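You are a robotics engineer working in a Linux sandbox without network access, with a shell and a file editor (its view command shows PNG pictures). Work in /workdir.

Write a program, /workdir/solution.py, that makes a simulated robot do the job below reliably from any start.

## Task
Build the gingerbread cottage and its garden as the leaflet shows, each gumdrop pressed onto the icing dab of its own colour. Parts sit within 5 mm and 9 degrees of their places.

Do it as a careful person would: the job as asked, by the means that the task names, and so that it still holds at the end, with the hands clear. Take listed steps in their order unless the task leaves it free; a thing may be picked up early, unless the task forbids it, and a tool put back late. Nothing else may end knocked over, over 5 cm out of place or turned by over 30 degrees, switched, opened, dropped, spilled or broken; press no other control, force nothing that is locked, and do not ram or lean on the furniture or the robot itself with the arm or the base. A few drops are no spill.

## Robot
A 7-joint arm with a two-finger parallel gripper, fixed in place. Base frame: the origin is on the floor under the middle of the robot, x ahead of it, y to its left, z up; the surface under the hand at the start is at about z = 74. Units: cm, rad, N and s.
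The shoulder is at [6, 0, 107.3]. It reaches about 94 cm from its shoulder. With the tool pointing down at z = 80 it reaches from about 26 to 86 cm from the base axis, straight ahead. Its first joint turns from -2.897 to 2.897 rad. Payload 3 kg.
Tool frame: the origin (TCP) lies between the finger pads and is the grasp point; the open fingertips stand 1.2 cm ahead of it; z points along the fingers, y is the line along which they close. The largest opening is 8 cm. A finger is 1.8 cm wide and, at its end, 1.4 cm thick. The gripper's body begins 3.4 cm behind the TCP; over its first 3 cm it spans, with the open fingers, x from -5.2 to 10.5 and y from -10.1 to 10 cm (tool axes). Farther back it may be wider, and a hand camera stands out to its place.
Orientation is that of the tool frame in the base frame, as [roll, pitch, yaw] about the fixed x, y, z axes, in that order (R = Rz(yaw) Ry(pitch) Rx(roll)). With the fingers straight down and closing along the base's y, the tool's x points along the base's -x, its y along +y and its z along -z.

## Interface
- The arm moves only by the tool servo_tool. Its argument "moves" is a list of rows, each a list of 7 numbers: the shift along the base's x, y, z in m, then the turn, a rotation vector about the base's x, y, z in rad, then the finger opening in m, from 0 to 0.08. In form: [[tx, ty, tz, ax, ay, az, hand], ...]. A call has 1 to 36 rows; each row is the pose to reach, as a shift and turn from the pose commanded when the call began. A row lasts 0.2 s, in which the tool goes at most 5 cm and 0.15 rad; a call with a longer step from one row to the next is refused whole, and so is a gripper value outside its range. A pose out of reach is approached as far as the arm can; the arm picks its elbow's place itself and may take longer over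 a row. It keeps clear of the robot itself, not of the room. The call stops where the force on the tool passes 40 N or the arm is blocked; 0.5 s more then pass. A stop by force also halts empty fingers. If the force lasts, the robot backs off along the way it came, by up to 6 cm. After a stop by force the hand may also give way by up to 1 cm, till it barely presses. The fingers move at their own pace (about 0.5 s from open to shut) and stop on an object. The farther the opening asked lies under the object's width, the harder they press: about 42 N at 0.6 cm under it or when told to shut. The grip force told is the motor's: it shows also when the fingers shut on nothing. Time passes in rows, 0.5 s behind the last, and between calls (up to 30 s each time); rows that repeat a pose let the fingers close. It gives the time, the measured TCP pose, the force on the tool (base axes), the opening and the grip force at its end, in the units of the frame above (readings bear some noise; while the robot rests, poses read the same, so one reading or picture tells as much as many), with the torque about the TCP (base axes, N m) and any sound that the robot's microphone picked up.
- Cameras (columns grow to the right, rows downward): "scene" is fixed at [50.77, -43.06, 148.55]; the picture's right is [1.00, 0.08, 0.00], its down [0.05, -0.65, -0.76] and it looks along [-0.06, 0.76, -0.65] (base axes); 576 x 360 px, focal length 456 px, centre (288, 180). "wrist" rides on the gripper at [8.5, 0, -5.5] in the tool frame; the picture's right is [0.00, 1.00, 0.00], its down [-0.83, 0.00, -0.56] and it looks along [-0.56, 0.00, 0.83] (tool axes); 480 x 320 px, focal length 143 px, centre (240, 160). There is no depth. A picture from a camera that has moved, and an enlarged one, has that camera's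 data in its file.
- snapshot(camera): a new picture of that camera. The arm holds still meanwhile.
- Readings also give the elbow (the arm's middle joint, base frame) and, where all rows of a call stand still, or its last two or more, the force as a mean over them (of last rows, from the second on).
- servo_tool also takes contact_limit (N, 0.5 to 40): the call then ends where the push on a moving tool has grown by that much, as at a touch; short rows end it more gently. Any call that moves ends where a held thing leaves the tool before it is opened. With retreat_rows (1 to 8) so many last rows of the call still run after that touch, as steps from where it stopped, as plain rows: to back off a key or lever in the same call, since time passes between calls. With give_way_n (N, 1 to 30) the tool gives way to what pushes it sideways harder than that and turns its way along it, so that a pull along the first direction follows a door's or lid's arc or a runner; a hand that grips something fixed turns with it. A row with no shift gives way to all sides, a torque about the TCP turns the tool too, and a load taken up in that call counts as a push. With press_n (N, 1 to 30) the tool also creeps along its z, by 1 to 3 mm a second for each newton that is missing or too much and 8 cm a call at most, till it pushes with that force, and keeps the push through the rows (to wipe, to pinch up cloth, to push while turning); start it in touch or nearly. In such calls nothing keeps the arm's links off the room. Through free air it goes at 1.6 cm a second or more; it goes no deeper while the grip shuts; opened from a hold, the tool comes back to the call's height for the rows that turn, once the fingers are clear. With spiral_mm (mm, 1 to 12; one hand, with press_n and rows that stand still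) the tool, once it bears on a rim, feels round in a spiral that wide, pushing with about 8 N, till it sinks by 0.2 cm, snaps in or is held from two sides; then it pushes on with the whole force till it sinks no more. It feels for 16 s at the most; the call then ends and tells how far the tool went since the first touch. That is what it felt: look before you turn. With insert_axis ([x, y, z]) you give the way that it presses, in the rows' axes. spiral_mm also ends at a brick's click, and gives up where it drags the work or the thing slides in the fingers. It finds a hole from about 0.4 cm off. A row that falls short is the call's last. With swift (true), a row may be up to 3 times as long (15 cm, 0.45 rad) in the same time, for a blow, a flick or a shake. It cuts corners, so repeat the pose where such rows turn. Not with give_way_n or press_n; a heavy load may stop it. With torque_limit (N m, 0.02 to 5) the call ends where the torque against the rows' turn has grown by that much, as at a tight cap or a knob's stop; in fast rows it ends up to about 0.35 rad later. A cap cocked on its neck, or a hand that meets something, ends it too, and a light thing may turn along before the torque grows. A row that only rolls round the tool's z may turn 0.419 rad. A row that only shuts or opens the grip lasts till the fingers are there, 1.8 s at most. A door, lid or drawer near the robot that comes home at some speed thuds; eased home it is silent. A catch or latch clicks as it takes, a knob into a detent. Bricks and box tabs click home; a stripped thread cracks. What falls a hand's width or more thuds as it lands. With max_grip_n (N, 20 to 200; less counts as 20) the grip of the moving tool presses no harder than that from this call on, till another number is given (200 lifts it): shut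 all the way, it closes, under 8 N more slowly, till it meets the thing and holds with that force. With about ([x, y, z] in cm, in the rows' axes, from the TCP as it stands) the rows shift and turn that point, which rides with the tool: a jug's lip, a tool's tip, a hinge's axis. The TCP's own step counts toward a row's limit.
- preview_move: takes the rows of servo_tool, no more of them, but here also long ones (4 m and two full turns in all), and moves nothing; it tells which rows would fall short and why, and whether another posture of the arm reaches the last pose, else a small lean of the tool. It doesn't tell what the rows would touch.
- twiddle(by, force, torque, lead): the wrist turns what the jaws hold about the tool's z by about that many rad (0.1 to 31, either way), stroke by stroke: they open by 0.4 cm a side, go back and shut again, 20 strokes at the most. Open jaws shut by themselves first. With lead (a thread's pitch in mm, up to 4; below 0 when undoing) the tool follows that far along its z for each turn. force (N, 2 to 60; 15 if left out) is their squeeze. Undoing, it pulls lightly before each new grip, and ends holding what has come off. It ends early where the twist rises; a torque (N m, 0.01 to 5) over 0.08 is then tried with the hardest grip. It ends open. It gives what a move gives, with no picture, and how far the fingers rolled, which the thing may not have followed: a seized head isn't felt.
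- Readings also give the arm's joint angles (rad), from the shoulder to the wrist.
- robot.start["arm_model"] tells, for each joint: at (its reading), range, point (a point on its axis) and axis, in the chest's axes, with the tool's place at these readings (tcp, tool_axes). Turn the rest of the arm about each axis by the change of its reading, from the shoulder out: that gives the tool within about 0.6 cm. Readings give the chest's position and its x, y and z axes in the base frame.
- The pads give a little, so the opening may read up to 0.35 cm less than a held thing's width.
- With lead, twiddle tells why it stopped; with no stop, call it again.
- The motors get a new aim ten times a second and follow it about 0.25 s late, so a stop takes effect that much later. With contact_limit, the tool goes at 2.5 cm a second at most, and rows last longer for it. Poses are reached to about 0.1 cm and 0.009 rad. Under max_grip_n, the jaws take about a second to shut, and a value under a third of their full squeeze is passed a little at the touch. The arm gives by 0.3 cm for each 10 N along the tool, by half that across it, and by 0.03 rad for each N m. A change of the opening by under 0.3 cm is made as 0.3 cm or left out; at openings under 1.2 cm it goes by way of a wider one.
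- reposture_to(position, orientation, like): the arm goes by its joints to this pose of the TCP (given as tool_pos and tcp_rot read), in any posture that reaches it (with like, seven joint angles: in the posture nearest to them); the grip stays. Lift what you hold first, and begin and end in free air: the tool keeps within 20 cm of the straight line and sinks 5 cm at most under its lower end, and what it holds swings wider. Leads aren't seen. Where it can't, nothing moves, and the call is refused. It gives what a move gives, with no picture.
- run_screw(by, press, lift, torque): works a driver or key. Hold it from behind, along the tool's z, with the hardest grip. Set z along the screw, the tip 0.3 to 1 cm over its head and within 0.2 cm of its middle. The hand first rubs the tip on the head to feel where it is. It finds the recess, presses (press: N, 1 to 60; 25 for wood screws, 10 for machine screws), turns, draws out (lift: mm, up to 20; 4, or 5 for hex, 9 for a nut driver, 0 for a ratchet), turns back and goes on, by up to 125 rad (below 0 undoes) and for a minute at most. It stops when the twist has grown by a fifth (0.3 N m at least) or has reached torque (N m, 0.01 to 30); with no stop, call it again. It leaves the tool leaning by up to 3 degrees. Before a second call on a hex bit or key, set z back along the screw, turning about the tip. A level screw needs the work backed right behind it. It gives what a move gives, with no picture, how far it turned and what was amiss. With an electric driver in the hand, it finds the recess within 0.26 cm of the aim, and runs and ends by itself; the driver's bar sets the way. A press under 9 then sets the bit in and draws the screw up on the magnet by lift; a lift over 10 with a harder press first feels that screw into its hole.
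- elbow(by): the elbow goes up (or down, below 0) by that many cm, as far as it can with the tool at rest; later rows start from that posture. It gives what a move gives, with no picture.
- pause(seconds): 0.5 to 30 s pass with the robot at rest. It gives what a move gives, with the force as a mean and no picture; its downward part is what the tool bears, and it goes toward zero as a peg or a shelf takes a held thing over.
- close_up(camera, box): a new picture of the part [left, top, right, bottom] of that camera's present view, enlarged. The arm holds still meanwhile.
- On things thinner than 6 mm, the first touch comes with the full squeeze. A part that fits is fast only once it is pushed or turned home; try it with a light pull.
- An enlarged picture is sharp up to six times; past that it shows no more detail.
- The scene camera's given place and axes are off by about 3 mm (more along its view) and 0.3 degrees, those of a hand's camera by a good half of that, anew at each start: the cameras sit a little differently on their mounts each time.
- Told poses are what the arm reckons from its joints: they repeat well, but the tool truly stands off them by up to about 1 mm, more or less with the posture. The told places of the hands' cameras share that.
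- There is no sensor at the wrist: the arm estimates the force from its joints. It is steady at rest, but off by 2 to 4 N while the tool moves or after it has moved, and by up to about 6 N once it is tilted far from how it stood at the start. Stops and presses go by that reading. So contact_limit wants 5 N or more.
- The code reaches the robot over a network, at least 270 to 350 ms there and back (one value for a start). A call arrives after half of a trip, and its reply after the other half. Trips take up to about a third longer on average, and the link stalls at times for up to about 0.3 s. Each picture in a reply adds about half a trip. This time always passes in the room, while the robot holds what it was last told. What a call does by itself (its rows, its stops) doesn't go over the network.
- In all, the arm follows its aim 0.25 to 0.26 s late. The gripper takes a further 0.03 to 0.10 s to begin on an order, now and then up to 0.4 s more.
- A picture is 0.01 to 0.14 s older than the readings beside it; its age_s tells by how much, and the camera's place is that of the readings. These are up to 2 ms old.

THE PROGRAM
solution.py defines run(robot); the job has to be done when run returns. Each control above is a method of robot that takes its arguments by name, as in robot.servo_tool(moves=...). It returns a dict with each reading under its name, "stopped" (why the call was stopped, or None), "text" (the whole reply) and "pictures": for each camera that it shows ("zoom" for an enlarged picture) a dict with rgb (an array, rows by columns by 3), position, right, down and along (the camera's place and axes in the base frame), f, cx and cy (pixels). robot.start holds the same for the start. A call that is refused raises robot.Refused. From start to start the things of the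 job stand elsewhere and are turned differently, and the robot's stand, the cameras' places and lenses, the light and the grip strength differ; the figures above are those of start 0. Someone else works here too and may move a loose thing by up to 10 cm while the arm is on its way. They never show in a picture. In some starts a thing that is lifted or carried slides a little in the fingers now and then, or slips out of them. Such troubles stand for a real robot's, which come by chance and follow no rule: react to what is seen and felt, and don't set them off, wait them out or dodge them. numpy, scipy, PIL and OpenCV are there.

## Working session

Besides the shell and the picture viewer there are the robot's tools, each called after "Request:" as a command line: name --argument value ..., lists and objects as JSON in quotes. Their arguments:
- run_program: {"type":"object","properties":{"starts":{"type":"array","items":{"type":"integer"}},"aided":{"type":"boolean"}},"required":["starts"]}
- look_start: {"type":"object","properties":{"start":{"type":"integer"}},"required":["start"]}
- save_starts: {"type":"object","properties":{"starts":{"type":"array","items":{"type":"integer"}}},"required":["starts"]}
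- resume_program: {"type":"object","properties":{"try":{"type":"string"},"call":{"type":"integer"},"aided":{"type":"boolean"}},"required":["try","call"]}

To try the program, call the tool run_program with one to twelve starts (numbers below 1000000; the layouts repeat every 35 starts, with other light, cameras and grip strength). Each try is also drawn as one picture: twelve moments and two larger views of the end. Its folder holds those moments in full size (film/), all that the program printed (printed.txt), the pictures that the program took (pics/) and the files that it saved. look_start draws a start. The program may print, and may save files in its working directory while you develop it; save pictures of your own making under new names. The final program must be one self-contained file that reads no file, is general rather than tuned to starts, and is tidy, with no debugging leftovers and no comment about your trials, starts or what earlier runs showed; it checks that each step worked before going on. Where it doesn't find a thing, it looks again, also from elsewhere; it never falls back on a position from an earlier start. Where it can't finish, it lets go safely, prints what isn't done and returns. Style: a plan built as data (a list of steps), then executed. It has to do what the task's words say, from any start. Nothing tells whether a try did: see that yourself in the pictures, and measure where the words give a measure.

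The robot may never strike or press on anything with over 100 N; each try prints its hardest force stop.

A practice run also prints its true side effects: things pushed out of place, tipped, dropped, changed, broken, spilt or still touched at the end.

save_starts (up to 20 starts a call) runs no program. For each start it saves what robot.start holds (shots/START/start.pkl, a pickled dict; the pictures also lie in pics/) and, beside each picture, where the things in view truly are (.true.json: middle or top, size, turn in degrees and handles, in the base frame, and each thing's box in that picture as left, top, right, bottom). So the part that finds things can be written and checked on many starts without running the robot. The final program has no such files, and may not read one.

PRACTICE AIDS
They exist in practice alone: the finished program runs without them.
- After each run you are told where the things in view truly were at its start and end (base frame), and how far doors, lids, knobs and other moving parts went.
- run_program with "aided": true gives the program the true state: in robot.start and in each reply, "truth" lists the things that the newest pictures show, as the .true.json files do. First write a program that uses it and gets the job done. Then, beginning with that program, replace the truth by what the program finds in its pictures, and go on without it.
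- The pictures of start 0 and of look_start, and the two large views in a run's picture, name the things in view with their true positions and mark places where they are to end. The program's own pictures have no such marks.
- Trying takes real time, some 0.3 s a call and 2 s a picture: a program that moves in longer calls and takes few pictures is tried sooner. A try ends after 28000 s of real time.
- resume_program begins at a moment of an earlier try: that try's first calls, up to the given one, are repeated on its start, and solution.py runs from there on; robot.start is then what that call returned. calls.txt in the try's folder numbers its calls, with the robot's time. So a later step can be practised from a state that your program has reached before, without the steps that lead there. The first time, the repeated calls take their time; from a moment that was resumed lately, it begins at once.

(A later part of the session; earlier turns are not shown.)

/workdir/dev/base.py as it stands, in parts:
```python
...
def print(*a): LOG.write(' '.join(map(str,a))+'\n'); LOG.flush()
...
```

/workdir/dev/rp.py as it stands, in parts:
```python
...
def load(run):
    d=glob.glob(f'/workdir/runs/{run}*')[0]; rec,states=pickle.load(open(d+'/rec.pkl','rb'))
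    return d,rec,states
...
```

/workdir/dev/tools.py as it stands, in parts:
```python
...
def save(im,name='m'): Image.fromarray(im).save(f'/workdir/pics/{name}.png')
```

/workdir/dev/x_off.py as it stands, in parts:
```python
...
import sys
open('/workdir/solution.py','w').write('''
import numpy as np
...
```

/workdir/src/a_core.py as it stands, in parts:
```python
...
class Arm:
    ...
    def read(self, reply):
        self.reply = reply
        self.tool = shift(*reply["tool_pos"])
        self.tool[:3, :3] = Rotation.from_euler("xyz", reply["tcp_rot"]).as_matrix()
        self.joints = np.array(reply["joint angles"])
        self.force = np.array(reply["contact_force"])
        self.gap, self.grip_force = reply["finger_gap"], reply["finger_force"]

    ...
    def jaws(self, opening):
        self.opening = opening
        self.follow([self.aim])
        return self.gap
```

Request:
run_program --starts '[192,201]' --aided true

```text
start 192: the program ran to its end; ended at 744 s after 620 calls; force stops 0; side effects: none; picture: runs/163_start192/film.png
truly, at the start (base frame, cm): iced cake board middle [48.1, 44.4, 75.1], turned -43.0 degrees; gingerbread side wall middle [33.3, 65.2, 78.2], turned 21.0 degrees; doorway gable middle [30.6, 72.2, 79.7], turned 21.0 degrees; gingerbread roof panel middle [22.6, 52.9, 75.0], turned 57.0 degrees; gingerbread fence middle [66.3, 35.5, 76.9], turned 45.0 degrees; gingerbread side wall middle [34.7, 61.6, 78.2], turned 21.0 degrees; window gable middle [32.0, 68.7, 79.7], turned 21.0 degrees; gingerbread roof panel middle [9.2, 71.0, 75.0], turned -91.0 degrees; gingerbread fence middle [68.9, 33.0, 76.9], turned 45.0 degrees; forked tree half middle [76.5, 25.3, 78.8], turned 45.0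 degrees; pointed tree half middle [74.0, 27.9, 79.1], turned 45.0 degrees; red gingerbread door middle [71.4, 30.4, 77.3], turned 45.0 degrees; wafer roll middle [75.9, 9.5, 74.7], turned -79.0 degrees; red gumdrop middle [43.4, 24.7, 75.0], turned -80.0 degrees; yellow gumdrop middle [68.8, 47.1, 75.0], turned -6.0 degrees; green gumdrop middle [56.7, 9.2, 75.0], turned -125.0 degrees
truly, at the end (base frame, cm): iced cake board middle [48.1, 44.4, 75.1], turned -43.0 degrees; gingerbread side wall middle [33.3, 65.2, 78.2], turned 21.0 degrees; doorway gable middle [30.6, 72.2, 79.7], turned 21.0 degrees; gingerbread roof panel middle [22.6, 52.9, 75.0], turned 57.0 degrees; gingerbread fence middle [66.3, 35.5, 76.9], turned 45.0 degrees; gingerbread side wall middle [34.7, 61.6, 78.2], turned 21.0 degrees; window gable middle [32.0, 68.7, 79.7], turned 21.0 degrees; gingerbread roof panel middle [9.2, 71.0, 75.0], turned -91.0 degrees; gingerbread fence middle [68.9, 33.0, 76.9], turned 45.0 degrees; forked tree half middle [76.5, 25.3, 78.8], turned 45.0 degrees; pointed tree half middle [74.0, 27.9, 79.1], turned 45.0 degrees; red gingerbread door middle [71.4, 30.4, 77.3], turned 45.0 degrees; wafer roll middle [75.9, 9.5, 74.7], turned -79.0 degrees; red gumdrop middle [43.4, 24.7, 75.0], turned -80.0 degrees; yellow gumdrop middle [68.8, 47.1, 75.0], turned -6.0 degrees; green gumdrop middle [56.7, 9.2, 75.0], turned -125.0 degrees
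[(1.0, 34), (1.1, 12), (1.2, 189), (1.3, 52), (1.4, 9), (1.6, 4)]
[(1.0, 42), (1.1, 9), (1.2, 179), (1.3, 63), (1.4, 3), (1.5, 2), (1.6, 2)]
[(34, (0.43, 0.0, 1.3), (1.52, 0.0, 1.0)), (66, (0.43, 0.0, 1.3), (1.52, 0.0, 1.0)), (99, (0.43, 0.0, 1.2), (1.52, 0.1, 1.2)), (132, (0.43, 0.1, 1.2), (1.52, 0.2, 1.3)), (166, (0.43, 0.0, 1.0), (1.52, 0.0, 1.0)), (198, (0.43, 0.0, 1.2), (1.52, 0.0, 1.1)), (231, (0.43, 0.1, 1.3), (1.52, 0.1, 1.0)), (264, (0.43, 0.1, 1.2), (1.52, 0.1, 1.2)), (298, (0.43, 0.1, 1.2), (1.52, 0.1, 1.2))] 9

start 201: the program ran to its end; ended at 757 s after 620 calls; force stops 0; side effects: none; picture: runs/163_start201/film.png
truly, at the start (base frame, cm): iced cake board middle [46.8, 31.6, 75.1], turned 46.0 degrees; gingerbread side wall middle [33.9, 53.1, 78.2], turned 54.0 degrees; doorway gable middle [27.7, 57.5, 79.7], turned 54.0 degrees; gingerbread roof panel middle [20.4, 40.4, 75.0], turned 82.0 degrees; gingerbread fence middle [64.0, 24.8, 76.9], turned 46.0 degrees; gingerbread side wall middle [37.0, 50.9, 78.2], turned 54.0 degrees; window gable middle [30.8, 55.3, 79.7], turned 54.0 degrees; gingerbread roof panel middle [19.3, 66.7, 75.0], turned 9.0 degrees; gingerbread fence middle [66.6, 22.3, 76.9], turned 46.0 degrees; forked tree half middle [74.4, 14.8, 78.8], turned 46.0 degrees; pointed tree half middle [71.8, 17.3, 79.1], turned 46.0 degrees; red gingerbread door middle [69.2, 19.8, 77.3], turned 46.0 degrees; wafer roll middle [52.7, 2.3, 74.7], turned 110.0 degrees; red gumdrop middle [63.8, 12.9, 75.5], turned 71.0 degrees; yellow gumdrop middle [59.7, 15.9, 75.5], turned 91.0 degrees; green gumdrop middle [78.9, 9.2, 75.0], turned 172.0 degrees
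truly, at the end (base frame, cm): iced cake board middle [46.8, 31.6, 75.1], turned 46.0 degrees; gingerbread side wall middle [33.9, 53.1, 78.2], turned 54.0 degrees; doorway gable middle [27.7, 57.5, 79.7], turned 54.0 degrees; gingerbread roof panel middle [20.4, 40.4, 75.0], turned 82.0 degrees; gingerbread fence middle [64.0, 24.8, 76.9], turned 46.0 degrees; gingerbread side wall middle [37.0, 50.9, 78.2], turned 54.0 degrees; window gable middle [30.8, 55.3, 79.7], turned 54.0 degrees; gingerbread roof panel middle [19.3, 66.7, 75.0], turned 9.0 degrees; gingerbread fence middle [66.6, 22.3, 76.9], turned 46.0 degrees; forked tree half middle [74.4, 14.8, 78.8], turned 46.0 degrees; pointed tree half middle [71.8, 17.3, 79.1], turned 46.0 degrees; red gingerbread door middle [69.2, 19.8, 77.3], turned 46.0 degrees; wafer roll middle [52.7, 2.3, 74.7], turned 110.0 degrees; red gumdrop middle [63.8, 12.9, 75.5], turned 71.0 degrees; yellow gumdrop middle [59.7, 15.9, 75.5], turned 91.0 degrees; green gumdrop middle [78.9, 9.2, 75.0], turned 172.0 degrees
[(1.0, 16), (1.1, 34), (1.2, 117), (1.3, 123), (1.4, 6), (1.5, 2), (1.6, 2)]
[(1.0, 27), (1.1, 25), (1.2, 143), (1.3, 99), (1.4, 2), (1.5, 3), (1.6, 1)]
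[(31, (0.42, 0.1, 1.1), (1.53, 0.1, 1.2)), (64, (0.42, 0.0, 1.3), (1.53, 0.0, 1.2)), (97, (0.42, 0.0, 1.2), (1.53, 0.2, 1.3)), (130, (0.42, 0.0, 1.3), (1.53, 0.2, 1.2)), (164, (0.42, 0.1, 1.3), (1.53, 0.2, 1.0)), (197, (0.42, 0.0, 1.2), (1.53, 0.1, 1.3)), (230, (0.42, 0.1, 1.2), (1.53, 0.1, 1.2)), (262, (0.42, 0.1, 1.2), (1.53, 0.1, 1.3)), (295, (0.42, 0.1, 1.1), (1.53, 0.0, 1.2))] 9
```

```bash
cd /workdir && cat > solution.py <<'EOF'
import numpy as np, collections
def run(robot):
    t=[robot.start['clock']]; rng=np.random.default_rng(0); at=np.zeros(6)
    def call(rows):
        r=robot.servo_tool(moves=[[*map(float,d),o/100] for d,o in rows]); dt=round(r['clock']-t[0],1); t[0]=r['clock']; return r['finger_gap'],r['finger_force'],dt
    Z=np.zeros(6); jaws=lambda o: call([(Z,o)])
    for ask,n in ((.47,12),(.48,12),(.49,60),(.495,16),(.5,12),(.505,8),(.51,8),(.52,6)):
        H=collections.Counter()
        for k in range(n):
            jaws(0); g0=jaws(1.5)[0]
            to=rng.uniform(-1,1,6)*[.03,.03,.03,.15,.15,.15]; call([((to-at)*s/6,1.5) for s in range(1,7)]); at=to
            a=jaws(ask); H[(g0,a[0],a[1]>1,a[2]>1.65)]+=1
        print(ask,dict(H))
EOF
```

```text
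(no output)
```

Request:
run_program --starts '[192,201]' --aided true

```text
start 192: the program ran to its end; ended at 750 s after 536 calls; force stops 0; side effects: none; picture: runs/164_start192/film.png
truly, at the start (base frame, cm): iced cake board middle [48.1, 44.4, 75.1], turned -43.0 degrees; gingerbread side wall middle [33.3, 65.2, 78.2], turned 21.0 degrees; doorway gable middle [30.6, 72.2, 79.7], turned 21.0 degrees; gingerbread roof panel middle [22.6, 52.9, 75.0], turned 57.0 degrees; gingerbread fence middle [66.3, 35.5, 76.9], turned 45.0 degrees; gingerbread side wall middle [34.7, 61.6, 78.2], turned 21.0 degrees; window gable middle [32.0, 68.7, 79.7], turned 21.0 degrees; gingerbread roof panel middle [9.2, 71.0, 75.0], turned -91.0 degrees; gingerbread fence middle [68.9, 33.0, 76.9], turned 45.0 degrees; forked tree half middle [76.5, 25.3, 78.8], turned 45.0 degrees; pointed tree half middle [74.0, 27.9, 79.1], turned 45.0 degrees; red gingerbread door middle [71.4, 30.4, 77.3], turned 45.0 degrees; wafer roll middle [75.9, 9.5, 74.7], turned -79.0 degrees; red gumdrop middle [43.4, 24.7, 75.0], turned -80.0 degrees; yellow gumdrop middle [68.8, 47.1, 75.0], turned -6.0 degrees; green gumdrop middle [56.7, 9.2, 75.0], turned -125.0 degrees
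truly, at the end (base frame, cm): iced cake board middle [48.1, 44.4, 75.1], turned -43.0 degrees; gingerbread side wall middle [33.3, 65.2, 78.2], turned 21.0 degrees; doorway gable middle [30.6, 72.2, 79.7], turned 21.0 degrees; gingerbread roof panel middle [22.6, 52.9, 75.0], turned 57.0 degrees; gingerbread fence middle [66.3, 35.5, 76.9], turned 45.0 degrees; gingerbread side wall middle [34.7, 61.6, 78.2], turned 21.0 degrees; window gable middle [32.0, 68.7, 79.7], turned 21.0 degrees; gingerbread roof panel middle [9.2, 71.0, 75.0], turned -91.0 degrees; gingerbread fence middle [68.9, 33.0, 76.9], turned 45.0 degrees; forked tree half middle [76.5, 25.3, 78.8], turned 45.0 degrees; pointed tree half middle [74.0, 27.9, 79.1], turned 45.0 degrees; red gingerbread door middle [71.4, 30.4, 77.3], turned 45.0 degrees; wafer roll middle [75.9, 9.5, 74.7], turned -79.0 degrees; red gumdrop middle [43.4, 24.7, 75.0], turned -80.0 degrees; yellow gumdrop middle [68.8, 47.1, 75.0], turned -6.0 degrees; green gumdrop middle [56.7, 9.2, 75.0], turned -125.0 degrees
0.47 {(1.49, 0.4, False, False): 12}
0.48 {(1.49, 0.4, False, False): 12}
0.49 {(1.49, 0.4, False, False): 60}
0.495 {(1.49, 0.4, False, False): 16}
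0.5 {(1.49, 0.4, False, False): 12}
0.505 {(1.49, 0.59, False, False): 8}
0.51 {(1.49, 0.59, False, False): 8}
0.52 {(1.49, 0.59, False, False): 6}

start 201: the program ran to its end; ended at 764 s after 536 calls; force stops 0; side effects: none; picture: runs/164_start201/film.png
truly, at the start (base frame, cm): iced cake board middle [46.8, 31.6, 75.1], turned 46.0 degrees; gingerbread side wall middle [33.9, 53.1, 78.2], turned 54.0 degrees; doorway gable middle [27.7, 57.5, 79.7], turned 54.0 degrees; gingerbread roof panel middle [20.4, 40.4, 75.0], turned 82.0 degrees; gingerbread fence middle [64.0, 24.8, 76.9], turned 46.0 degrees; gingerbread side wall middle [37.0, 50.9, 78.2], turned 54.0 degrees; window gable middle [30.8, 55.3, 79.7], turned 54.0 degrees; gingerbread roof panel middle [19.3, 66.7, 75.0], turned 9.0 degrees; gingerbread fence middle [66.6, 22.3, 76.9], turned 46.0 degrees; forked tree half middle [74.4, 14.8, 78.8], turned 46.0 degrees; pointed tree half middle [71.8, 17.3, 79.1], turned 46.0 degrees; red gingerbread door middle [69.2, 19.8, 77.3], turned 46.0 degrees; wafer roll middle [52.7, 2.3, 74.7], turned 110.0 degrees; red gumdrop middle [63.8, 12.9, 75.5], turned 71.0 degrees; yellow gumdrop middle [59.7, 15.9, 75.5], turned 91.0 degrees; green gumdrop middle [78.9, 9.2, 75.0], turned 172.0 degrees
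truly, at the end (base frame, cm): iced cake board middle [46.8, 31.6, 75.1], turned 46.0 degrees; gingerbread side wall middle [33.9, 53.1, 78.2], turned 54.0 degrees; doorway gable middle [27.7, 57.5, 79.7], turned 54.0 degrees; gingerbread roof panel middle [20.4, 40.4, 75.0], turned 82.0 degrees; gingerbread fence middle [64.0, 24.8, 76.9], turned 46.0 degrees; gingerbread side wall middle [37.0, 50.9, 78.2], turned 54.0 degrees; window gable middle [30.8, 55.3, 79.7], turned 54.0 degrees; gingerbread roof panel middle [19.3, 66.7, 75.0], turned 9.0 degrees; gingerbread fence middle [66.6, 22.3, 76.9], turned 46.0 degrees; forked tree half middle [74.4, 14.8, 78.8], turned 46.0 degrees; pointed tree half middle [71.8, 17.3, 79.1], turned 46.0 degrees; red gingerbread door middle [69.2, 19.8, 77.3], turned 46.0 degrees; wafer roll middle [52.7, 2.3, 74.7], turned 110.0 degrees; red gumdrop middle [63.8, 12.9, 75.5], turned 71.0 degrees; yellow gumdrop middle [59.7, 15.9, 75.5], turned 91.0 degrees; green gumdrop middle [78.9, 9.2, 75.0], turned 172.0 degrees
0.47 {(1.5, 0.39, False, False): 12}
0.48 {(1.5, 0.39, False, False): 12}
0.49 {(1.5, 0.39, False, False): 60}
0.495 {(1.5, 0.39, False, False): 16}
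0.5 {(1.5, 0.39, False, False): 12}
0.505 {(1.5, 0.6, False, False): 8}
0.51 {(1.5, 0.6, False, False): 8}
0.52 {(1.5, 0.6, False, False): 6}
```

```bash
cd /workdir && python3 - <<'EOF'
import glob,re,pickle,collections
# crashes with the reading at that call
for f in sorted(glob.glob('runs/1[0-6]*/printed.txt')):
    t=open(f).read()
    m=re.findall(r'(\S+/\d+\.\d+/\d\.\d)\s*X\s*(\S* ?[\d.]*)',t)
    if m: print(f[5:17],m[:3])
for d in sorted(glob.glob('runs/*')):
    try: rec,_=pickle.load(open(d+'/rec.pkl','rb'))
    except Exception: continue
    o=[]
    for n,(k,kw,r) in enumerate(rec):
        if k=='servo_tool' and 'crash' in r['text'] and len(kw['moves'])<=3 and r['finger_force']>12:
            p=[x for x in rec[:n] if 'finger_gap' in x[2]][-1][2]
            o.append((p['finger_gap'],[round(m[6]*100,2) for m in kw['moves']],r['finger_gap'],r['finger_force']))
    if o and int(d[5:8])>=100: print(d[5:],o[:3])
H=collections.Counter()
for d in glob.glob('runs/16[12]*'):
    rec,_=pickle.load(open(d+'/rec.pkl','rb'))
    for k,kw,r in rec:
        if k=='servo_tool' and len(kw['moves'])==1 and abs(kw['moves'][0][6]-.0049)<1e-6: H[r['finger_gap']]+=1
print(sorted(H.items()))
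EOF
```

```text
112_start146 [('.43:0.75/20.7/1.6', '| ')]
113_start146 [('.4320.0:0.65/24.3/1.3', '| ')]
138_start163 [('.42,.49:0.67/22.0/1.6', '1.5:1.48/0.1/1.3 1.0')]
139_start165 [('.42,.49:0.41/0.1/1.2', '1.5:1.5/0.0/1.0 1.0')]
140_start190 [('.42,.49:0.73/22.1/1.2', '1.5:1.5/0.0/1.2 1.0')]
153_start165 [('0.99>0.41/0.0/1.4', '')]
156_start165 [('6:1.05>0.41/0.0/1.2', '')]
157_start163 [('1:1.0>0.59/24.2/2.0', '')]
100_start115 [(1.5, [0.46], 0.6, 23.0)]
100_start135 [(1.01, [0.48], 0.62, 16.1)]
100_start146 [(0.99, [0.48], 0.68, 24.5)]
102_start115 [(1.5, [0.49], 0.76, 37.6)]
103_start168 [(0.99, [0.46], 0.69, 38.2)]
103_start173 [(0.99, [0.46], 0.64, 22.6)]
104_start169 [(0.98, [0.46], 0.66, 24.1), (0.98, [0.46], 0.8, 18.6)]
104_start173 [(0.99, [0.46], 0.7, 20.0), (0.99, [0.46], 1.16, 18.3)]
104_start174 [(0.99, [0.46], 0.83, 22.4), (0.99, [0.46], 0.7, 36.3)]
104_start176 [(0.99, [0.46], 1.13, 16.7), (0.99, [0.46], 0.72, 21.1)]
105_start173 [(0.81, [0.52], 0.67, 23.9)]
105_start174 [(0.8, [0.52], 0.64, 20.7)]
105_start176 [(0.81, [0.52], 0.52, 22.4), (0.81, [0.52], 0.72, 20.4)]
108_start174 [(0.96, [0.46], 0.64, 20.6), (1.06, [0.46], 0.7, 20.3)]
108_start176 [(1.04, [0.46], 0.64, 24.3), (1.04, [0.46], 0.72, 20.3)]
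109_start176 [(0.99, [0.46, 0.54], 0.84, 18.0)]
110_start173 [(0.99, [0.4], 0.52, 19.7)]
110_start176 [(0.99, [0.46], 0.72, 20.4)]
114_start181 [(0.99, [0.43], 0.77, 32.4)]
114_start187 [(1.0, [0.43], 0.62, 32.0)]
119_start135 [(1.01, [0.43], 0.67, 25.1)]
119_start146 [(0.99, [0.43], 0.75, 21.2)]
119_start182 [(1.0, [0.43], 0.59, 13.1)]
120_start182 [(0.59, [0.39], 0.59, 17.0)]
122_start182 [(0.62, [0.35], 0.59, 21.5)]
122_start185 [(1.48, [0.43], 0.61, 27.9)]
137_start163 [(1.0, [0.42, 0.49], 0.67, 22.3)]
137_start190 [(1.01, [0.42, 0.49], 0.73, 21.1)]
146_start146 [(0.78, [0.42, 0.49], 0.61, 25.1)]
146_start163 [(0.78, [0.42, 0.49], 0.67, 24.0)]
146_start165 [(0.8, [0.42, 0.49], 0.66, 24.2)]
146_start176 [(0.78, [0.42, 0.49], 0.9, 18.8), (0.78, [0.42, 0.49], 0.61, 24.0)]
146_start182 [(0.81, [0.42, 0.49], 0.68, 21.0), (0.76, [0.42, 0.49], 0.51, 41.0)]
146_start185 [(0.8, [0.42, 0.49], 0.76, 23.6), (0.8, [0.42, 0.49], 0.65, 17.7), (0.8, [0.42, 0.49], 0.68, 18.1)]
146_start190 [(0.8, [0.42, 0.49], 0.77, 19.8), (0.8, [0.42, 0.49], 0.73, 24.5), (0.77, [0.42, 0.49], 0.94, 22.8)]
146_start191 [(0.8, [0.42, 0.49], 0.68, 26.9), (0.8, [0.42, 0.49], 0.57, 30.2)]
161_start182 [(1.51, [0.49], 0.68, 21.6)]
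162_start192 [(1.49, [0.49], 0.59, 40.4)]
162_start201 [(1.5, [0.49], 0.63, 39.1)]
[(0.55, 1), (0.56, 2), (0.57, 28), (0.58, 8), (0.59, 130), (0.6, 121), (0.61, 102), (0.62, 1), (0.63, 1), (0.68, 1)]
```

```bash
cd /workdir && cat > dev/x_tok.py <<'EOF'
"""x_tok.py 'tokens': yN/xN/zN/wN absolute offset in tool axes (cm, rad), oN ask (a,b rows), p picture"""
import sys
open('/workdir/solution.py','w').write('''
import numpy as np
from PIL import Image
from scipy.spatial.transform import Rotation as R
def run(robot):
    s=robot.start; t=[s['clock']]; M=R.from_euler('xyz',s['tcp_rot']).as_matrix(); p0=np.array(s['tool_pos']); cur=np.zeros(6); want=np.zeros(6); o=1.5; out=''; k=0
    for tok in %r.split():
        if tok=='p':
            r=robot.close_up(camera='wrist',box=[195,180,285,240]); Image.fromarray(np.asarray(r['pictures']['zoom']['rgb']).astype('uint8')).save(f'z{k}.png'); k+=1; continue
        if tok[0]=='o':
            v=[float(x) for x in tok[1:].split(',')]; o=v[-1]; r=robot.servo_tool(moves=[[0,0,0,0,0,0,x/100] for x in v])
            if o<1.2 or 'crash' in r['text']: out+=f"{tok}:{r['finger_gap']}/{r['finger_force']}/{r['clock']-t[0]:.1f} "
        else:
            want['xyzuvw'.index(tok[0])]=float(tok[1:]); d=want-cur; cur=want.copy(); n=int(max(2,np.ceil(np.linalg.norm(d[:3])/.8)))
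            r=robot.servo_tool(moves=[[*(M@d[:3]/100*min(1,j/(n-1))).tolist(),*(M@d[3:]*min(1,j/(n-1))).tolist(),o/100] for j in range(1,n+1)])
            if tok[0]!='z': out+=f"| {tok}({(M.T@(np.array(r['tool_pos'])-p0))[1]:.2f}) "
        t[0]=r['clock']
        if 'crash' in r['text']: out+='CRASH'; break
    print(out)
'''%sys.argv[1])
EOF
python3 dev/x_tok.py 'p o.49 p'; sed -n 291,295p runs/162_start192/calls.txt | cut -c1-100
```

```text
291 597.2 s servo_tool
292 599.0 s servo_tool
293 600.2 s servo_tool
294 601.5 s servo_tool
295 603.1 s servo_tool
```

Request:
resume_program --try "162_start192" --call 292 --aided true

```text
start 192: the program ran to its end; ended at 601 s after 2 calls; force stops 0; side effects: gb fence0 broken; bit~0/0 is still touched; picture: runs/165_start192/film.png
truly, at the start (base frame, cm): iced cake board middle [48.1, 44.4, 75.1], turned -43.0 degrees; gingerbread side wall middle [33.3, 65.2, 78.2], turned 21.0 degrees; doorway gable middle [30.6, 72.2, 79.7], turned 21.0 degrees; gingerbread roof panel middle [22.6, 52.9, 75.0], turned 57.0 degrees; gingerbread fence middle [66.3, 35.5, 76.9], turned 45.0 degrees; gingerbread side wall middle [34.7, 61.6, 78.2], turned 21.0 degrees; window gable middle [32.0, 68.7, 79.7], turned 21.0 degrees; gingerbread roof panel middle [9.2, 71.0, 75.0], turned -91.0 degrees; gingerbread fence middle [68.9, 33.0, 76.9], turned 45.0 degrees; forked tree half middle [76.5, 25.3, 78.8], turned 45.0 degrees; pointed tree half middle [74.0, 27.9, 79.1], turned 45.0 degrees; red gingerbread door middle [71.4, 30.4, 77.3], turned 45.0 degrees; wafer roll middle [75.9, 9.5, 74.7], turned -79.0 degrees; red gumdrop middle [43.4, 24.7, 75.0], turned -80.0 degrees; yellow gumdrop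 middle [68.8, 47.1, 75.0], turned -6.0 degrees; green gumdrop middle [56.7, 9.2, 75.0], turned -125.0 degrees
truly, at the end (base frame, cm): iced cake board middle [48.1, 44.4, 75.1], turned -43.0 degrees; doorway gable middle [44.0, 46.4, 80.9], turned 137.0 degrees; gingerbread roof panel middle [50.2, 47.2, 83.9], turned 137.0 degrees; gingerbread fence middle [148.9, -1873.8, -5997.9], turned 45.0 degrees; gingerbread roof panel middle [44.2, 52.7, 83.9], turned 137.0 degrees; gingerbread fence middle [34.4, 44.2, 77.1], turned 137.0 degrees; forked tree half middle [58.5, 42.3, 79.0], turned 137.0 degrees; pointed tree half middle [58.5, 42.2, 80.3], turned 47.0 degrees; red gingerbread door middle [41.4, 46.1, 77.5], turned -133.0 degrees; wafer roll middle [47.1, 49.8, 86.6], turned 137.0 degrees; yellow gumdrop middle [68.8, 47.1, 75.0], turned -6.0 degrees; green gumdrop middle [56.7, 9.2, 75.0], turned -125.0 degrees; purple gumdrop middle [73.6, 38.4, 75.0], turned -65.0 degrees; narrow slotted block middle [71.4, 30.4, 75.0], turned -45.0 degrees; blue sweet tile middle [63.4, 22.4, 74.5], turned -45.0 degrees; leaflet middle [68.7, 68.3, 87.3], turned -49.0 degrees
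o.49:0.59/40.5/1.6 CRASH
```

```bash
cd /workdir && ls runs/165_start192; python3 dev/x_tok.py 'o.69 o1.5 y.1 o.69 o1.5 y-.1 o.69 o1.5 y.2 o.69 o1.5 y-.2 o.69 o1.5 y0 o.49 o1.5 y.1 o.49 o1.5 y-.1 o.49 o1.5 y.2 o.49 o1.5 y-.2 o.49 o1.5 y.3 o.49 o1.5 y-.3 o.49 o1.5 y.4 o.49 o1.5 y-.4 o.49'
```

```text
calls.txt
film
film.png
pics
printed.txt
solution.py
z0.png
```

View /workdir/runs/165_start192/z0.png

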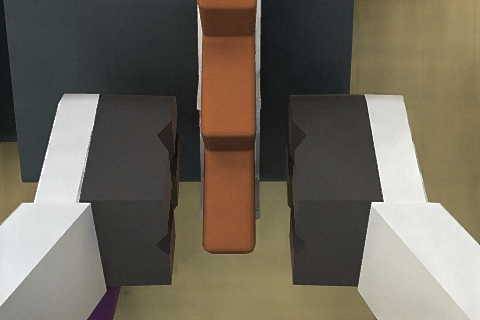

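Request:
resume_program --try "162_start192" --call 292 --aided true

```text
start 192: the program ran to its end; ended at 648 s after 40 calls; force stops 0; side effects: gb fence0 is still touched; picture: runs/166_start192/film.png
truly, at the start (base frame, cm): iced cake board middle [48.1, 44.4, 75.1], turned -43.0 degrees; gingerbread side wall middle [33.3, 65.2, 78.2], turned 21.0 degrees; doorway gable middle [30.6, 72.2, 79.7], turned 21.0 degrees; gingerbread roof panel middle [22.6, 52.9, 75.0], turned 57.0 degrees; gingerbread fence middle [66.3, 35.5, 76.9], turned 45.0 degrees; gingerbread side wall middle [34.7, 61.6, 78.2], turned 21.0 degrees; window gable middle [32.0, 68.7, 79.7], turned 21.0 degrees; gingerbread roof panel middle [9.2, 71.0, 75.0], turned -91.0 degrees; gingerbread fence middle [68.9, 33.0, 76.9], turned 45.0 degrees; forked tree half middle [76.5, 25.3, 78.8], turned 45.0 degrees; pointed tree half middle [74.0, 27.9, 79.1], turned 45.0 degrees; red gingerbread door middle [71.4, 30.4, 77.3], turned 45.0 degrees; wafer roll middle [75.9, 9.5, 74.7], turned -79.0 degrees; red gumdrop middle [43.4, 24.7, 75.0], turned -80.0 degrees; yellow gumdrop middle [68.8, 47.1, 75.0], turned -6.0 degrees; green gumdrop middle [56.7, 9.2, 75.0], turned -125.0 degrees
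truly, at the end (base frame, cm): iced cake board middle [48.1, 44.4, 75.1], turned -43.0 degrees; doorway gable middle [44.0, 46.4, 80.9], turned 137.0 degrees; gingerbread roof panel middle [50.2, 47.2, 83.9], turned 137.0 degrees; gingerbread fence middle [66.5, 35.2, 76.9], turned 45.0 degrees; gingerbread roof panel middle [44.2, 52.7, 83.9], turned 137.0 degrees; gingerbread fence middle [34.4, 44.2, 77.1], turned 137.0 degrees; forked tree half middle [58.5, 42.3, 79.0], turned 137.0 degrees; pointed tree half middle [58.5, 42.2, 80.3], turned 47.0 degrees; red gingerbread door middle [41.4, 46.1, 77.5], turned -133.0 degrees; wafer roll middle [47.1, 49.8, 86.6], turned 137.0 degrees; yellow gumdrop middle [68.8, 47.1, 75.0], turned -6.0 degrees; green gumdrop middle [56.7, 9.2, 75.0], turned -125.0 degrees; purple gumdrop middle [73.6, 38.4, 75.0], turned -65.0 degrees; narrow slotted block middle [71.6, 30.3, 75.0], turned -45.0 degrees; blue sweet tile middle [63.4, 22.4, 74.5], turned -45.0 degrees; leaflet middle [68.7, 68.3, 87.3], turned -49.0 degrees
o.69:0.59/0.1/1.2 | y.1(0.09) o.69:0.59/0.0/1.2 | y-.1(-0.14) o.69:0.59/0.0/1.2 | y.2(0.18) o.69:0.59/0.0/1.0 | y-.2(-0.23) o.69:0.59/0.1/1.3 | y0(0.04) o.49:0.59/7.0/1.2 | y.1(0.13) o.49:0.59/8.3/1.0 | y-.1(-0.08) o.49:0.59/9.1/1.0 | y.2(0.23) o.49:0.59/8.3/1.3 | y-.2(-0.18) o.49:0.59/8.0/1.2 | y.3(0.31) o.49:0.59/8.1/1.2 | y-.3(-0.28) o.49:0.59/8.4/1.3 | y.4(0.45) o.49:0.59/8.6/1.2 | y-.4(-0.44) o.49:0.59/8.8/1.2
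```

```bash
cd /workdir && python3 dev/x_tok.py 'o1.9 o1.5 o.49'
```

```text
(no output)
```

Request:
resume_program --try "162_start192" --call 292 --aided true

```text
start 192: the program ran to its end; ended at 603 s after 3 calls; force stops 0; side effects: gb fence0 broken; bit~0/0 is still touched; picture: runs/167_start192/film.png
truly, at the start (base frame, cm): iced cake board middle [48.1, 44.4, 75.1], turned -43.0 degrees; gingerbread side wall middle [33.3, 65.2, 78.2], turned 21.0 degrees; doorway gable middle [30.6, 72.2, 79.7], turned 21.0 degrees; gingerbread roof panel middle [22.6, 52.9, 75.0], turned 57.0 degrees; gingerbread fence middle [66.3, 35.5, 76.9], turned 45.0 degrees; gingerbread side wall middle [34.7, 61.6, 78.2], turned 21.0 degrees; window gable middle [32.0, 68.7, 79.7], turned 21.0 degrees; gingerbread roof panel middle [9.2, 71.0, 75.0], turned -91.0 degrees; gingerbread fence middle [68.9, 33.0, 76.9], turned 45.0 degrees; forked tree half middle [76.5, 25.3, 78.8], turned 45.0 degrees; pointed tree half middle [74.0, 27.9, 79.1], turned 45.0 degrees; red gingerbread door middle [71.4, 30.4, 77.3], turned 45.0 degrees; wafer roll middle [75.9, 9.5, 74.7], turned -79.0 degrees; red gumdrop middle [43.4, 24.7, 75.0], turned -80.0 degrees; yellow gumdrop middle [68.8, 47.1, 75.0], turned -6.0 degrees; green gumdrop middle [56.7, 9.2, 75.0], turned -125.0 degrees
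truly, at the end (base frame, cm): iced cake board middle [48.1, 44.4, 75.1], turned -43.0 degrees; doorway gable middle [44.0, 46.4, 80.9], turned 137.0 degrees; gingerbread roof panel middle [50.2, 47.2, 83.9], turned 137.0 degrees; gingerbread fence middle [148.9, -1873.8, -5997.9], turned 45.0 degrees; gingerbread roof panel middle [44.2, 52.7, 83.9], turned 137.0 degrees; gingerbread fence middle [34.4, 44.2, 77.1], turned 137.0 degrees; forked tree half middle [58.5, 42.3, 79.0], turned 137.0 degrees; pointed tree half middle [58.5, 42.2, 80.3], turned 47.0 degrees; red gingerbread door middle [41.4, 46.1, 77.5], turned -133.0 degrees; wafer roll middle [47.1, 49.8, 86.6], turned 137.0 degrees; yellow gumdrop middle [68.8, 47.1, 75.0], turned -6.0 degrees; green gumdrop middle [56.7, 9.2, 75.0], turned -125.0 degrees; narrow slotted block middle [71.4, 30.4, 75.0], turned -45.0 degrees; blue sweet tile middle [63.4, 22.4, 74.5], turned -45.0 degrees; leaflet middle [68.7, 68.3, 87.3], turned -49.0 degrees
o.49:0.59/40.9/1.4 CRASH
```

```bash
cd /workdir && python3 dev/x_tok.py 'y-.08 o.49'
```

```text
(no output)
```

Request:
resume_program --try "162_start192" --call 292 --aided true

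```text
start 192: the program ran to its end; ended at 602 s after 2 calls; force stops 0; side effects: gb fence0 broken; bit~0/5 is still touched; picture: runs/168_start192/film.png
truly, at the start (base frame, cm): iced cake board middle [48.1, 44.4, 75.1], turned -43.0 degrees; gingerbread side wall middle [33.3, 65.2, 78.2], turned 21.0 degrees; doorway gable middle [30.6, 72.2, 79.7], turned 21.0 degrees; gingerbread roof panel middle [22.6, 52.9, 75.0], turned 57.0 degrees; gingerbread fence middle [66.3, 35.5, 76.9], turned 45.0 degrees; gingerbread side wall middle [34.7, 61.6, 78.2], turned 21.0 degrees; window gable middle [32.0, 68.7, 79.7], turned 21.0 degrees; gingerbread roof panel middle [9.2, 71.0, 75.0], turned -91.0 degrees; gingerbread fence middle [68.9, 33.0, 76.9], turned 45.0 degrees; forked tree half middle [76.5, 25.3, 78.8], turned 45.0 degrees; pointed tree half middle [74.0, 27.9, 79.1], turned 45.0 degrees; red gingerbread door middle [71.4, 30.4, 77.3], turned 45.0 degrees; wafer roll middle [75.9, 9.5, 74.7], turned -79.0 degrees; red gumdrop middle [43.4, 24.7, 75.0], turned -80.0 degrees; yellow gumdrop middle [68.8, 47.1, 75.0], turned -6.0 degrees; green gumdrop middle [56.7, 9.2, 75.0], turned -125.0 degrees
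truly, at the end (base frame, cm): iced cake board middle [48.1, 44.4, 75.1], turned -43.0 degrees; doorway gable middle [44.0, 46.4, 80.9], turned 137.0 degrees; gingerbread roof panel middle [50.2, 47.2, 83.9], turned 137.0 degrees; gingerbread fence middle [148.9, -1873.8, -5997.9], turned 45.0 degrees; gingerbread roof panel middle [44.2, 52.7, 83.9], turned 137.0 degrees; gingerbread fence middle [34.4, 44.2, 77.1], turned 137.0 degrees; forked tree half middle [58.5, 42.3, 79.0], turned 137.0 degrees; pointed tree half middle [58.5, 42.2, 80.3], turned 47.0 degrees; red gingerbread door middle [41.4, 46.1, 77.5], turned -133.0 degrees; wafer roll middle [47.1, 49.8, 86.6], turned 137.0 degrees; yellow gumdrop middle [68.8, 47.1, 75.0], turned -6.0 degrees; green gumdrop middle [56.7, 9.2, 75.0], turned -125.0 degrees; narrow slotted block middle [71.4, 30.4, 75.0], turned -45.0 degrees; blue sweet tile middle [63.4, 22.4, 74.5], turned -45.0 degrees; leaflet middle [68.7, 68.3, 87.3], turned -49.0 degrees
| y-.08(-0.09) o.49:0.46/38.4/1.8 CRASH
```

```bash
cd /workdir && python3 dev/x_tok.py 'z-3 o.49 o1.5 o.5 o1.5 o.505 o1.5 o0 o1.5 z0 o.49'
```

```text
(no output)
```

Request:
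resume_program --try "162_start192" --call 292 --aided true

```text
start 192: the program ran to its end; ended at 613 s after 11 calls; force stops 0; side effects: gb fence0 broken; bit~0/0 is still touched; picture: runs/169_start192/film.png
truly, at the start (base frame, cm): iced cake board middle [48.1, 44.4, 75.1], turned -43.0 degrees; gingerbread side wall middle [33.3, 65.2, 78.2], turned 21.0 degrees; doorway gable middle [30.6, 72.2, 79.7], turned 21.0 degrees; gingerbread roof panel middle [22.6, 52.9, 75.0], turned 57.0 degrees; gingerbread fence middle [66.3, 35.5, 76.9], turned 45.0 degrees; gingerbread side wall middle [34.7, 61.6, 78.2], turned 21.0 degrees; window gable middle [32.0, 68.7, 79.7], turned 21.0 degrees; gingerbread roof panel middle [9.2, 71.0, 75.0], turned -91.0 degrees; gingerbread fence middle [68.9, 33.0, 76.9], turned 45.0 degrees; forked tree half middle [76.5, 25.3, 78.8], turned 45.0 degrees; pointed tree half middle [74.0, 27.9, 79.1], turned 45.0 degrees; red gingerbread door middle [71.4, 30.4, 77.3], turned 45.0 degrees; wafer roll middle [75.9, 9.5, 74.7], turned -79.0 degrees; red gumdrop middle [43.4, 24.7, 75.0], turned -80.0 degrees; yellow gumdrop middle [68.8, 47.1, 75.0], turned -6.0 degrees; green gumdrop middle [56.7, 9.2, 75.0], turned -125.0 degrees
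truly, at the end (base frame, cm): iced cake board middle [48.1, 44.4, 75.1], turned -43.0 degrees; doorway gable middle [44.0, 46.4, 80.9], turned 137.0 degrees; gingerbread roof panel middle [50.2, 47.2, 83.9], turned 137.0 degrees; gingerbread fence middle [148.8, -1873.8, -5997.9], turned 45.0 degrees; gingerbread roof panel middle [44.2, 52.7, 83.9], turned 137.0 degrees; gingerbread fence middle [34.4, 44.2, 77.1], turned 137.0 degrees; forked tree half middle [58.5, 42.3, 79.0], turned 137.0 degrees; pointed tree half middle [58.5, 42.2, 80.3], turned 47.0 degrees; red gingerbread door middle [41.4, 46.1, 77.5], turned -133.0 degrees; wafer roll middle [47.1, 49.8, 86.6], turned 137.0 degrees; yellow gumdrop middle [68.8, 47.1, 75.0], turned -6.0 degrees; green gumdrop middle [56.7, 9.2, 75.0], turned -125.0 degrees; narrow slotted block middle [71.4, 30.4, 75.0], turned -45.0 degrees; blue sweet tile middle [63.4, 22.4, 74.5], turned -45.0 degrees; leaflet middle [68.7, 68.3, 87.3], turned -49.0 degrees
o.49:0.4/0.1/1.3 o.5:0.4/0.0/1.2 o.505:0.59/0.1/1.2 o0:0.0/32.5/1.2 o.49:0.59/41.4/1.5 CRASH
```

```bash
cd /workdir && python3 dev/x_tok.py 'x.3 z-.2 w.02 o.49'
```

```text
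(no output)
```

Request:
resume_program --try "162_start192" --call 292 --aided true

```text
start 192: the program ran to its end; ended at 604 s after 4 calls; force stops 0; side effects: gb fence0 is still touched; picture: runs/170_start192/film.png
truly, at the start (base frame, cm): iced cake board middle [48.1, 44.4, 75.1], turned -43.0 degrees; gingerbread side wall middle [33.3, 65.2, 78.2], turned 21.0 degrees; doorway gable middle [30.6, 72.2, 79.7], turned 21.0 degrees; gingerbread roof panel middle [22.6, 52.9, 75.0], turned 57.0 degrees; gingerbread fence middle [66.3, 35.5, 76.9], turned 45.0 degrees; gingerbread side wall middle [34.7, 61.6, 78.2], turned 21.0 degrees; window gable middle [32.0, 68.7, 79.7], turned 21.0 degrees; gingerbread roof panel middle [9.2, 71.0, 75.0], turned -91.0 degrees; gingerbread fence middle [68.9, 33.0, 76.9], turned 45.0 degrees; forked tree half middle [76.5, 25.3, 78.8], turned 45.0 degrees; pointed tree half middle [74.0, 27.9, 79.1], turned 45.0 degrees; red gingerbread door middle [71.4, 30.4, 77.3], turned 45.0 degrees; wafer roll middle [75.9, 9.5, 74.7], turned -79.0 degrees; red gumdrop middle [43.4, 24.7, 75.0], turned -80.0 degrees; yellow gumdrop middle [68.8, 47.1, 75.0], turned -6.0 degrees; green gumdrop middle [56.7, 9.2, 75.0], turned -125.0 degrees
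truly, at the end (base frame, cm): iced cake board middle [48.1, 44.4, 75.1], turned -43.0 degrees; doorway gable middle [44.0, 46.4, 80.9], turned 137.0 degrees; gingerbread roof panel middle [50.2, 47.2, 83.9], turned 137.0 degrees; gingerbread fence middle [66.3, 35.6, 76.9], turned 44.0 degrees; gingerbread roof panel middle [44.2, 52.7, 83.9], turned 137.0 degrees; gingerbread fence middle [34.4, 44.2, 77.1], turned 137.0 degrees; forked tree half middle [58.5, 42.3, 79.0], turned 137.0 degrees; pointed tree half middle [58.5, 42.2, 80.3], turned 47.0 degrees; red gingerbread door middle [41.4, 46.1, 77.5], turned -133.0 degrees; wafer roll middle [47.1, 49.8, 86.6], turned 137.0 degrees; yellow gumdrop middle [68.8, 47.1, 75.0], turned -6.0 degrees; green gumdrop middle [56.7, 9.2, 75.0], turned -125.0 degrees; narrow slotted block middle [71.3, 30.4, 75.0], turned -46.0 degrees; blue sweet tile middle [63.4, 22.4, 74.5], turned -45.0 degrees; leaflet middle [68.7, 68.3, 87.3], turned -49.0 degrees
| x.3(0.04) | w.02(0.02) o.49:0.59/8.8/1.0
```

```bash
cd /workdir && python3 dev/x_tok.py 'o.69 o1.5 o.49 o1.5 o.49 o1.5 o.49 o1.5 y-.08 o.49 o1.5 y-.02 o.49 o1.5 y-.05 o.49 o1.5 y.02 o.49 o1.5 y0 o.49'
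```

```text
(no output)
```

Request:
resume_program --try "162_start192" --call 292 --aided true

```text
start 192: the program ran to its end; ended at 603 s after 3 calls; force stops 0; side effects: gb fence0 broken; bit~0/5 is still touched; picture: runs/171_start192/film.png
truly, at the start (base frame, cm): iced cake board middle [48.1, 44.4, 75.1], turned -43.0 degrees; gingerbread side wall middle [33.3, 65.2, 78.2], turned 21.0 degrees; doorway gable middle [30.6, 72.2, 79.7], turned 21.0 degrees; gingerbread roof panel middle [22.6, 52.9, 75.0], turned 57.0 degrees; gingerbread fence middle [66.3, 35.5, 76.9], turned 45.0 degrees; gingerbread side wall middle [34.7, 61.6, 78.2], turned 21.0 degrees; window gable middle [32.0, 68.7, 79.7], turned 21.0 degrees; gingerbread roof panel middle [9.2, 71.0, 75.0], turned -91.0 degrees; gingerbread fence middle [68.9, 33.0, 76.9], turned 45.0 degrees; forked tree half middle [76.5, 25.3, 78.8], turned 45.0 degrees; pointed tree half middle [74.0, 27.9, 79.1], turned 45.0 degrees; red gingerbread door middle [71.4, 30.4, 77.3], turned 45.0 degrees; wafer roll middle [75.9, 9.5, 74.7], turned -79.0 degrees; red gumdrop middle [43.4, 24.7, 75.0], turned -80.0 degrees; yellow gumdrop middle [68.8, 47.1, 75.0], turned -6.0 degrees; green gumdrop middle [56.7, 9.2, 75.0], turned -125.0 degrees
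truly, at the end (base frame, cm): iced cake board middle [48.1, 44.4, 75.1], turned -43.0 degrees; doorway gable middle [44.0, 46.4, 80.9], turned 137.0 degrees; gingerbread roof panel middle [50.2, 47.2, 83.9], turned 137.0 degrees; gingerbread fence middle [148.9, -1873.8, -5997.9], turned 45.0 degrees; gingerbread roof panel middle [44.2, 52.7, 83.9], turned 137.0 degrees; gingerbread fence middle [34.4, 44.2, 77.1], turned 137.0 degrees; forked tree half middle [58.5, 42.3, 79.0], turned 137.0 degrees; pointed tree half middle [58.5, 42.2, 80.3], turned 47.0 degrees; red gingerbread door middle [41.4, 46.1, 77.5], turned -133.0 degrees; wafer roll middle [47.1, 49.8, 86.6], turned 137.0 degrees; yellow gumdrop middle [68.8, 47.1, 75.0], turned -6.0 degrees; green gumdrop middle [56.7, 9.2, 75.0], turned -125.0 degrees; narrow slotted block middle [71.4, 30.4, 75.0], turned -45.0 degrees; blue sweet tile middle [63.4, 22.4, 74.5], turned -45.0 degrees; leaflet middle [68.7, 68.3, 87.3], turned -49.0 degrees
o.69:0.59/0.1/1.2 o.49:0.49/40.5/1.4 CRASH
```

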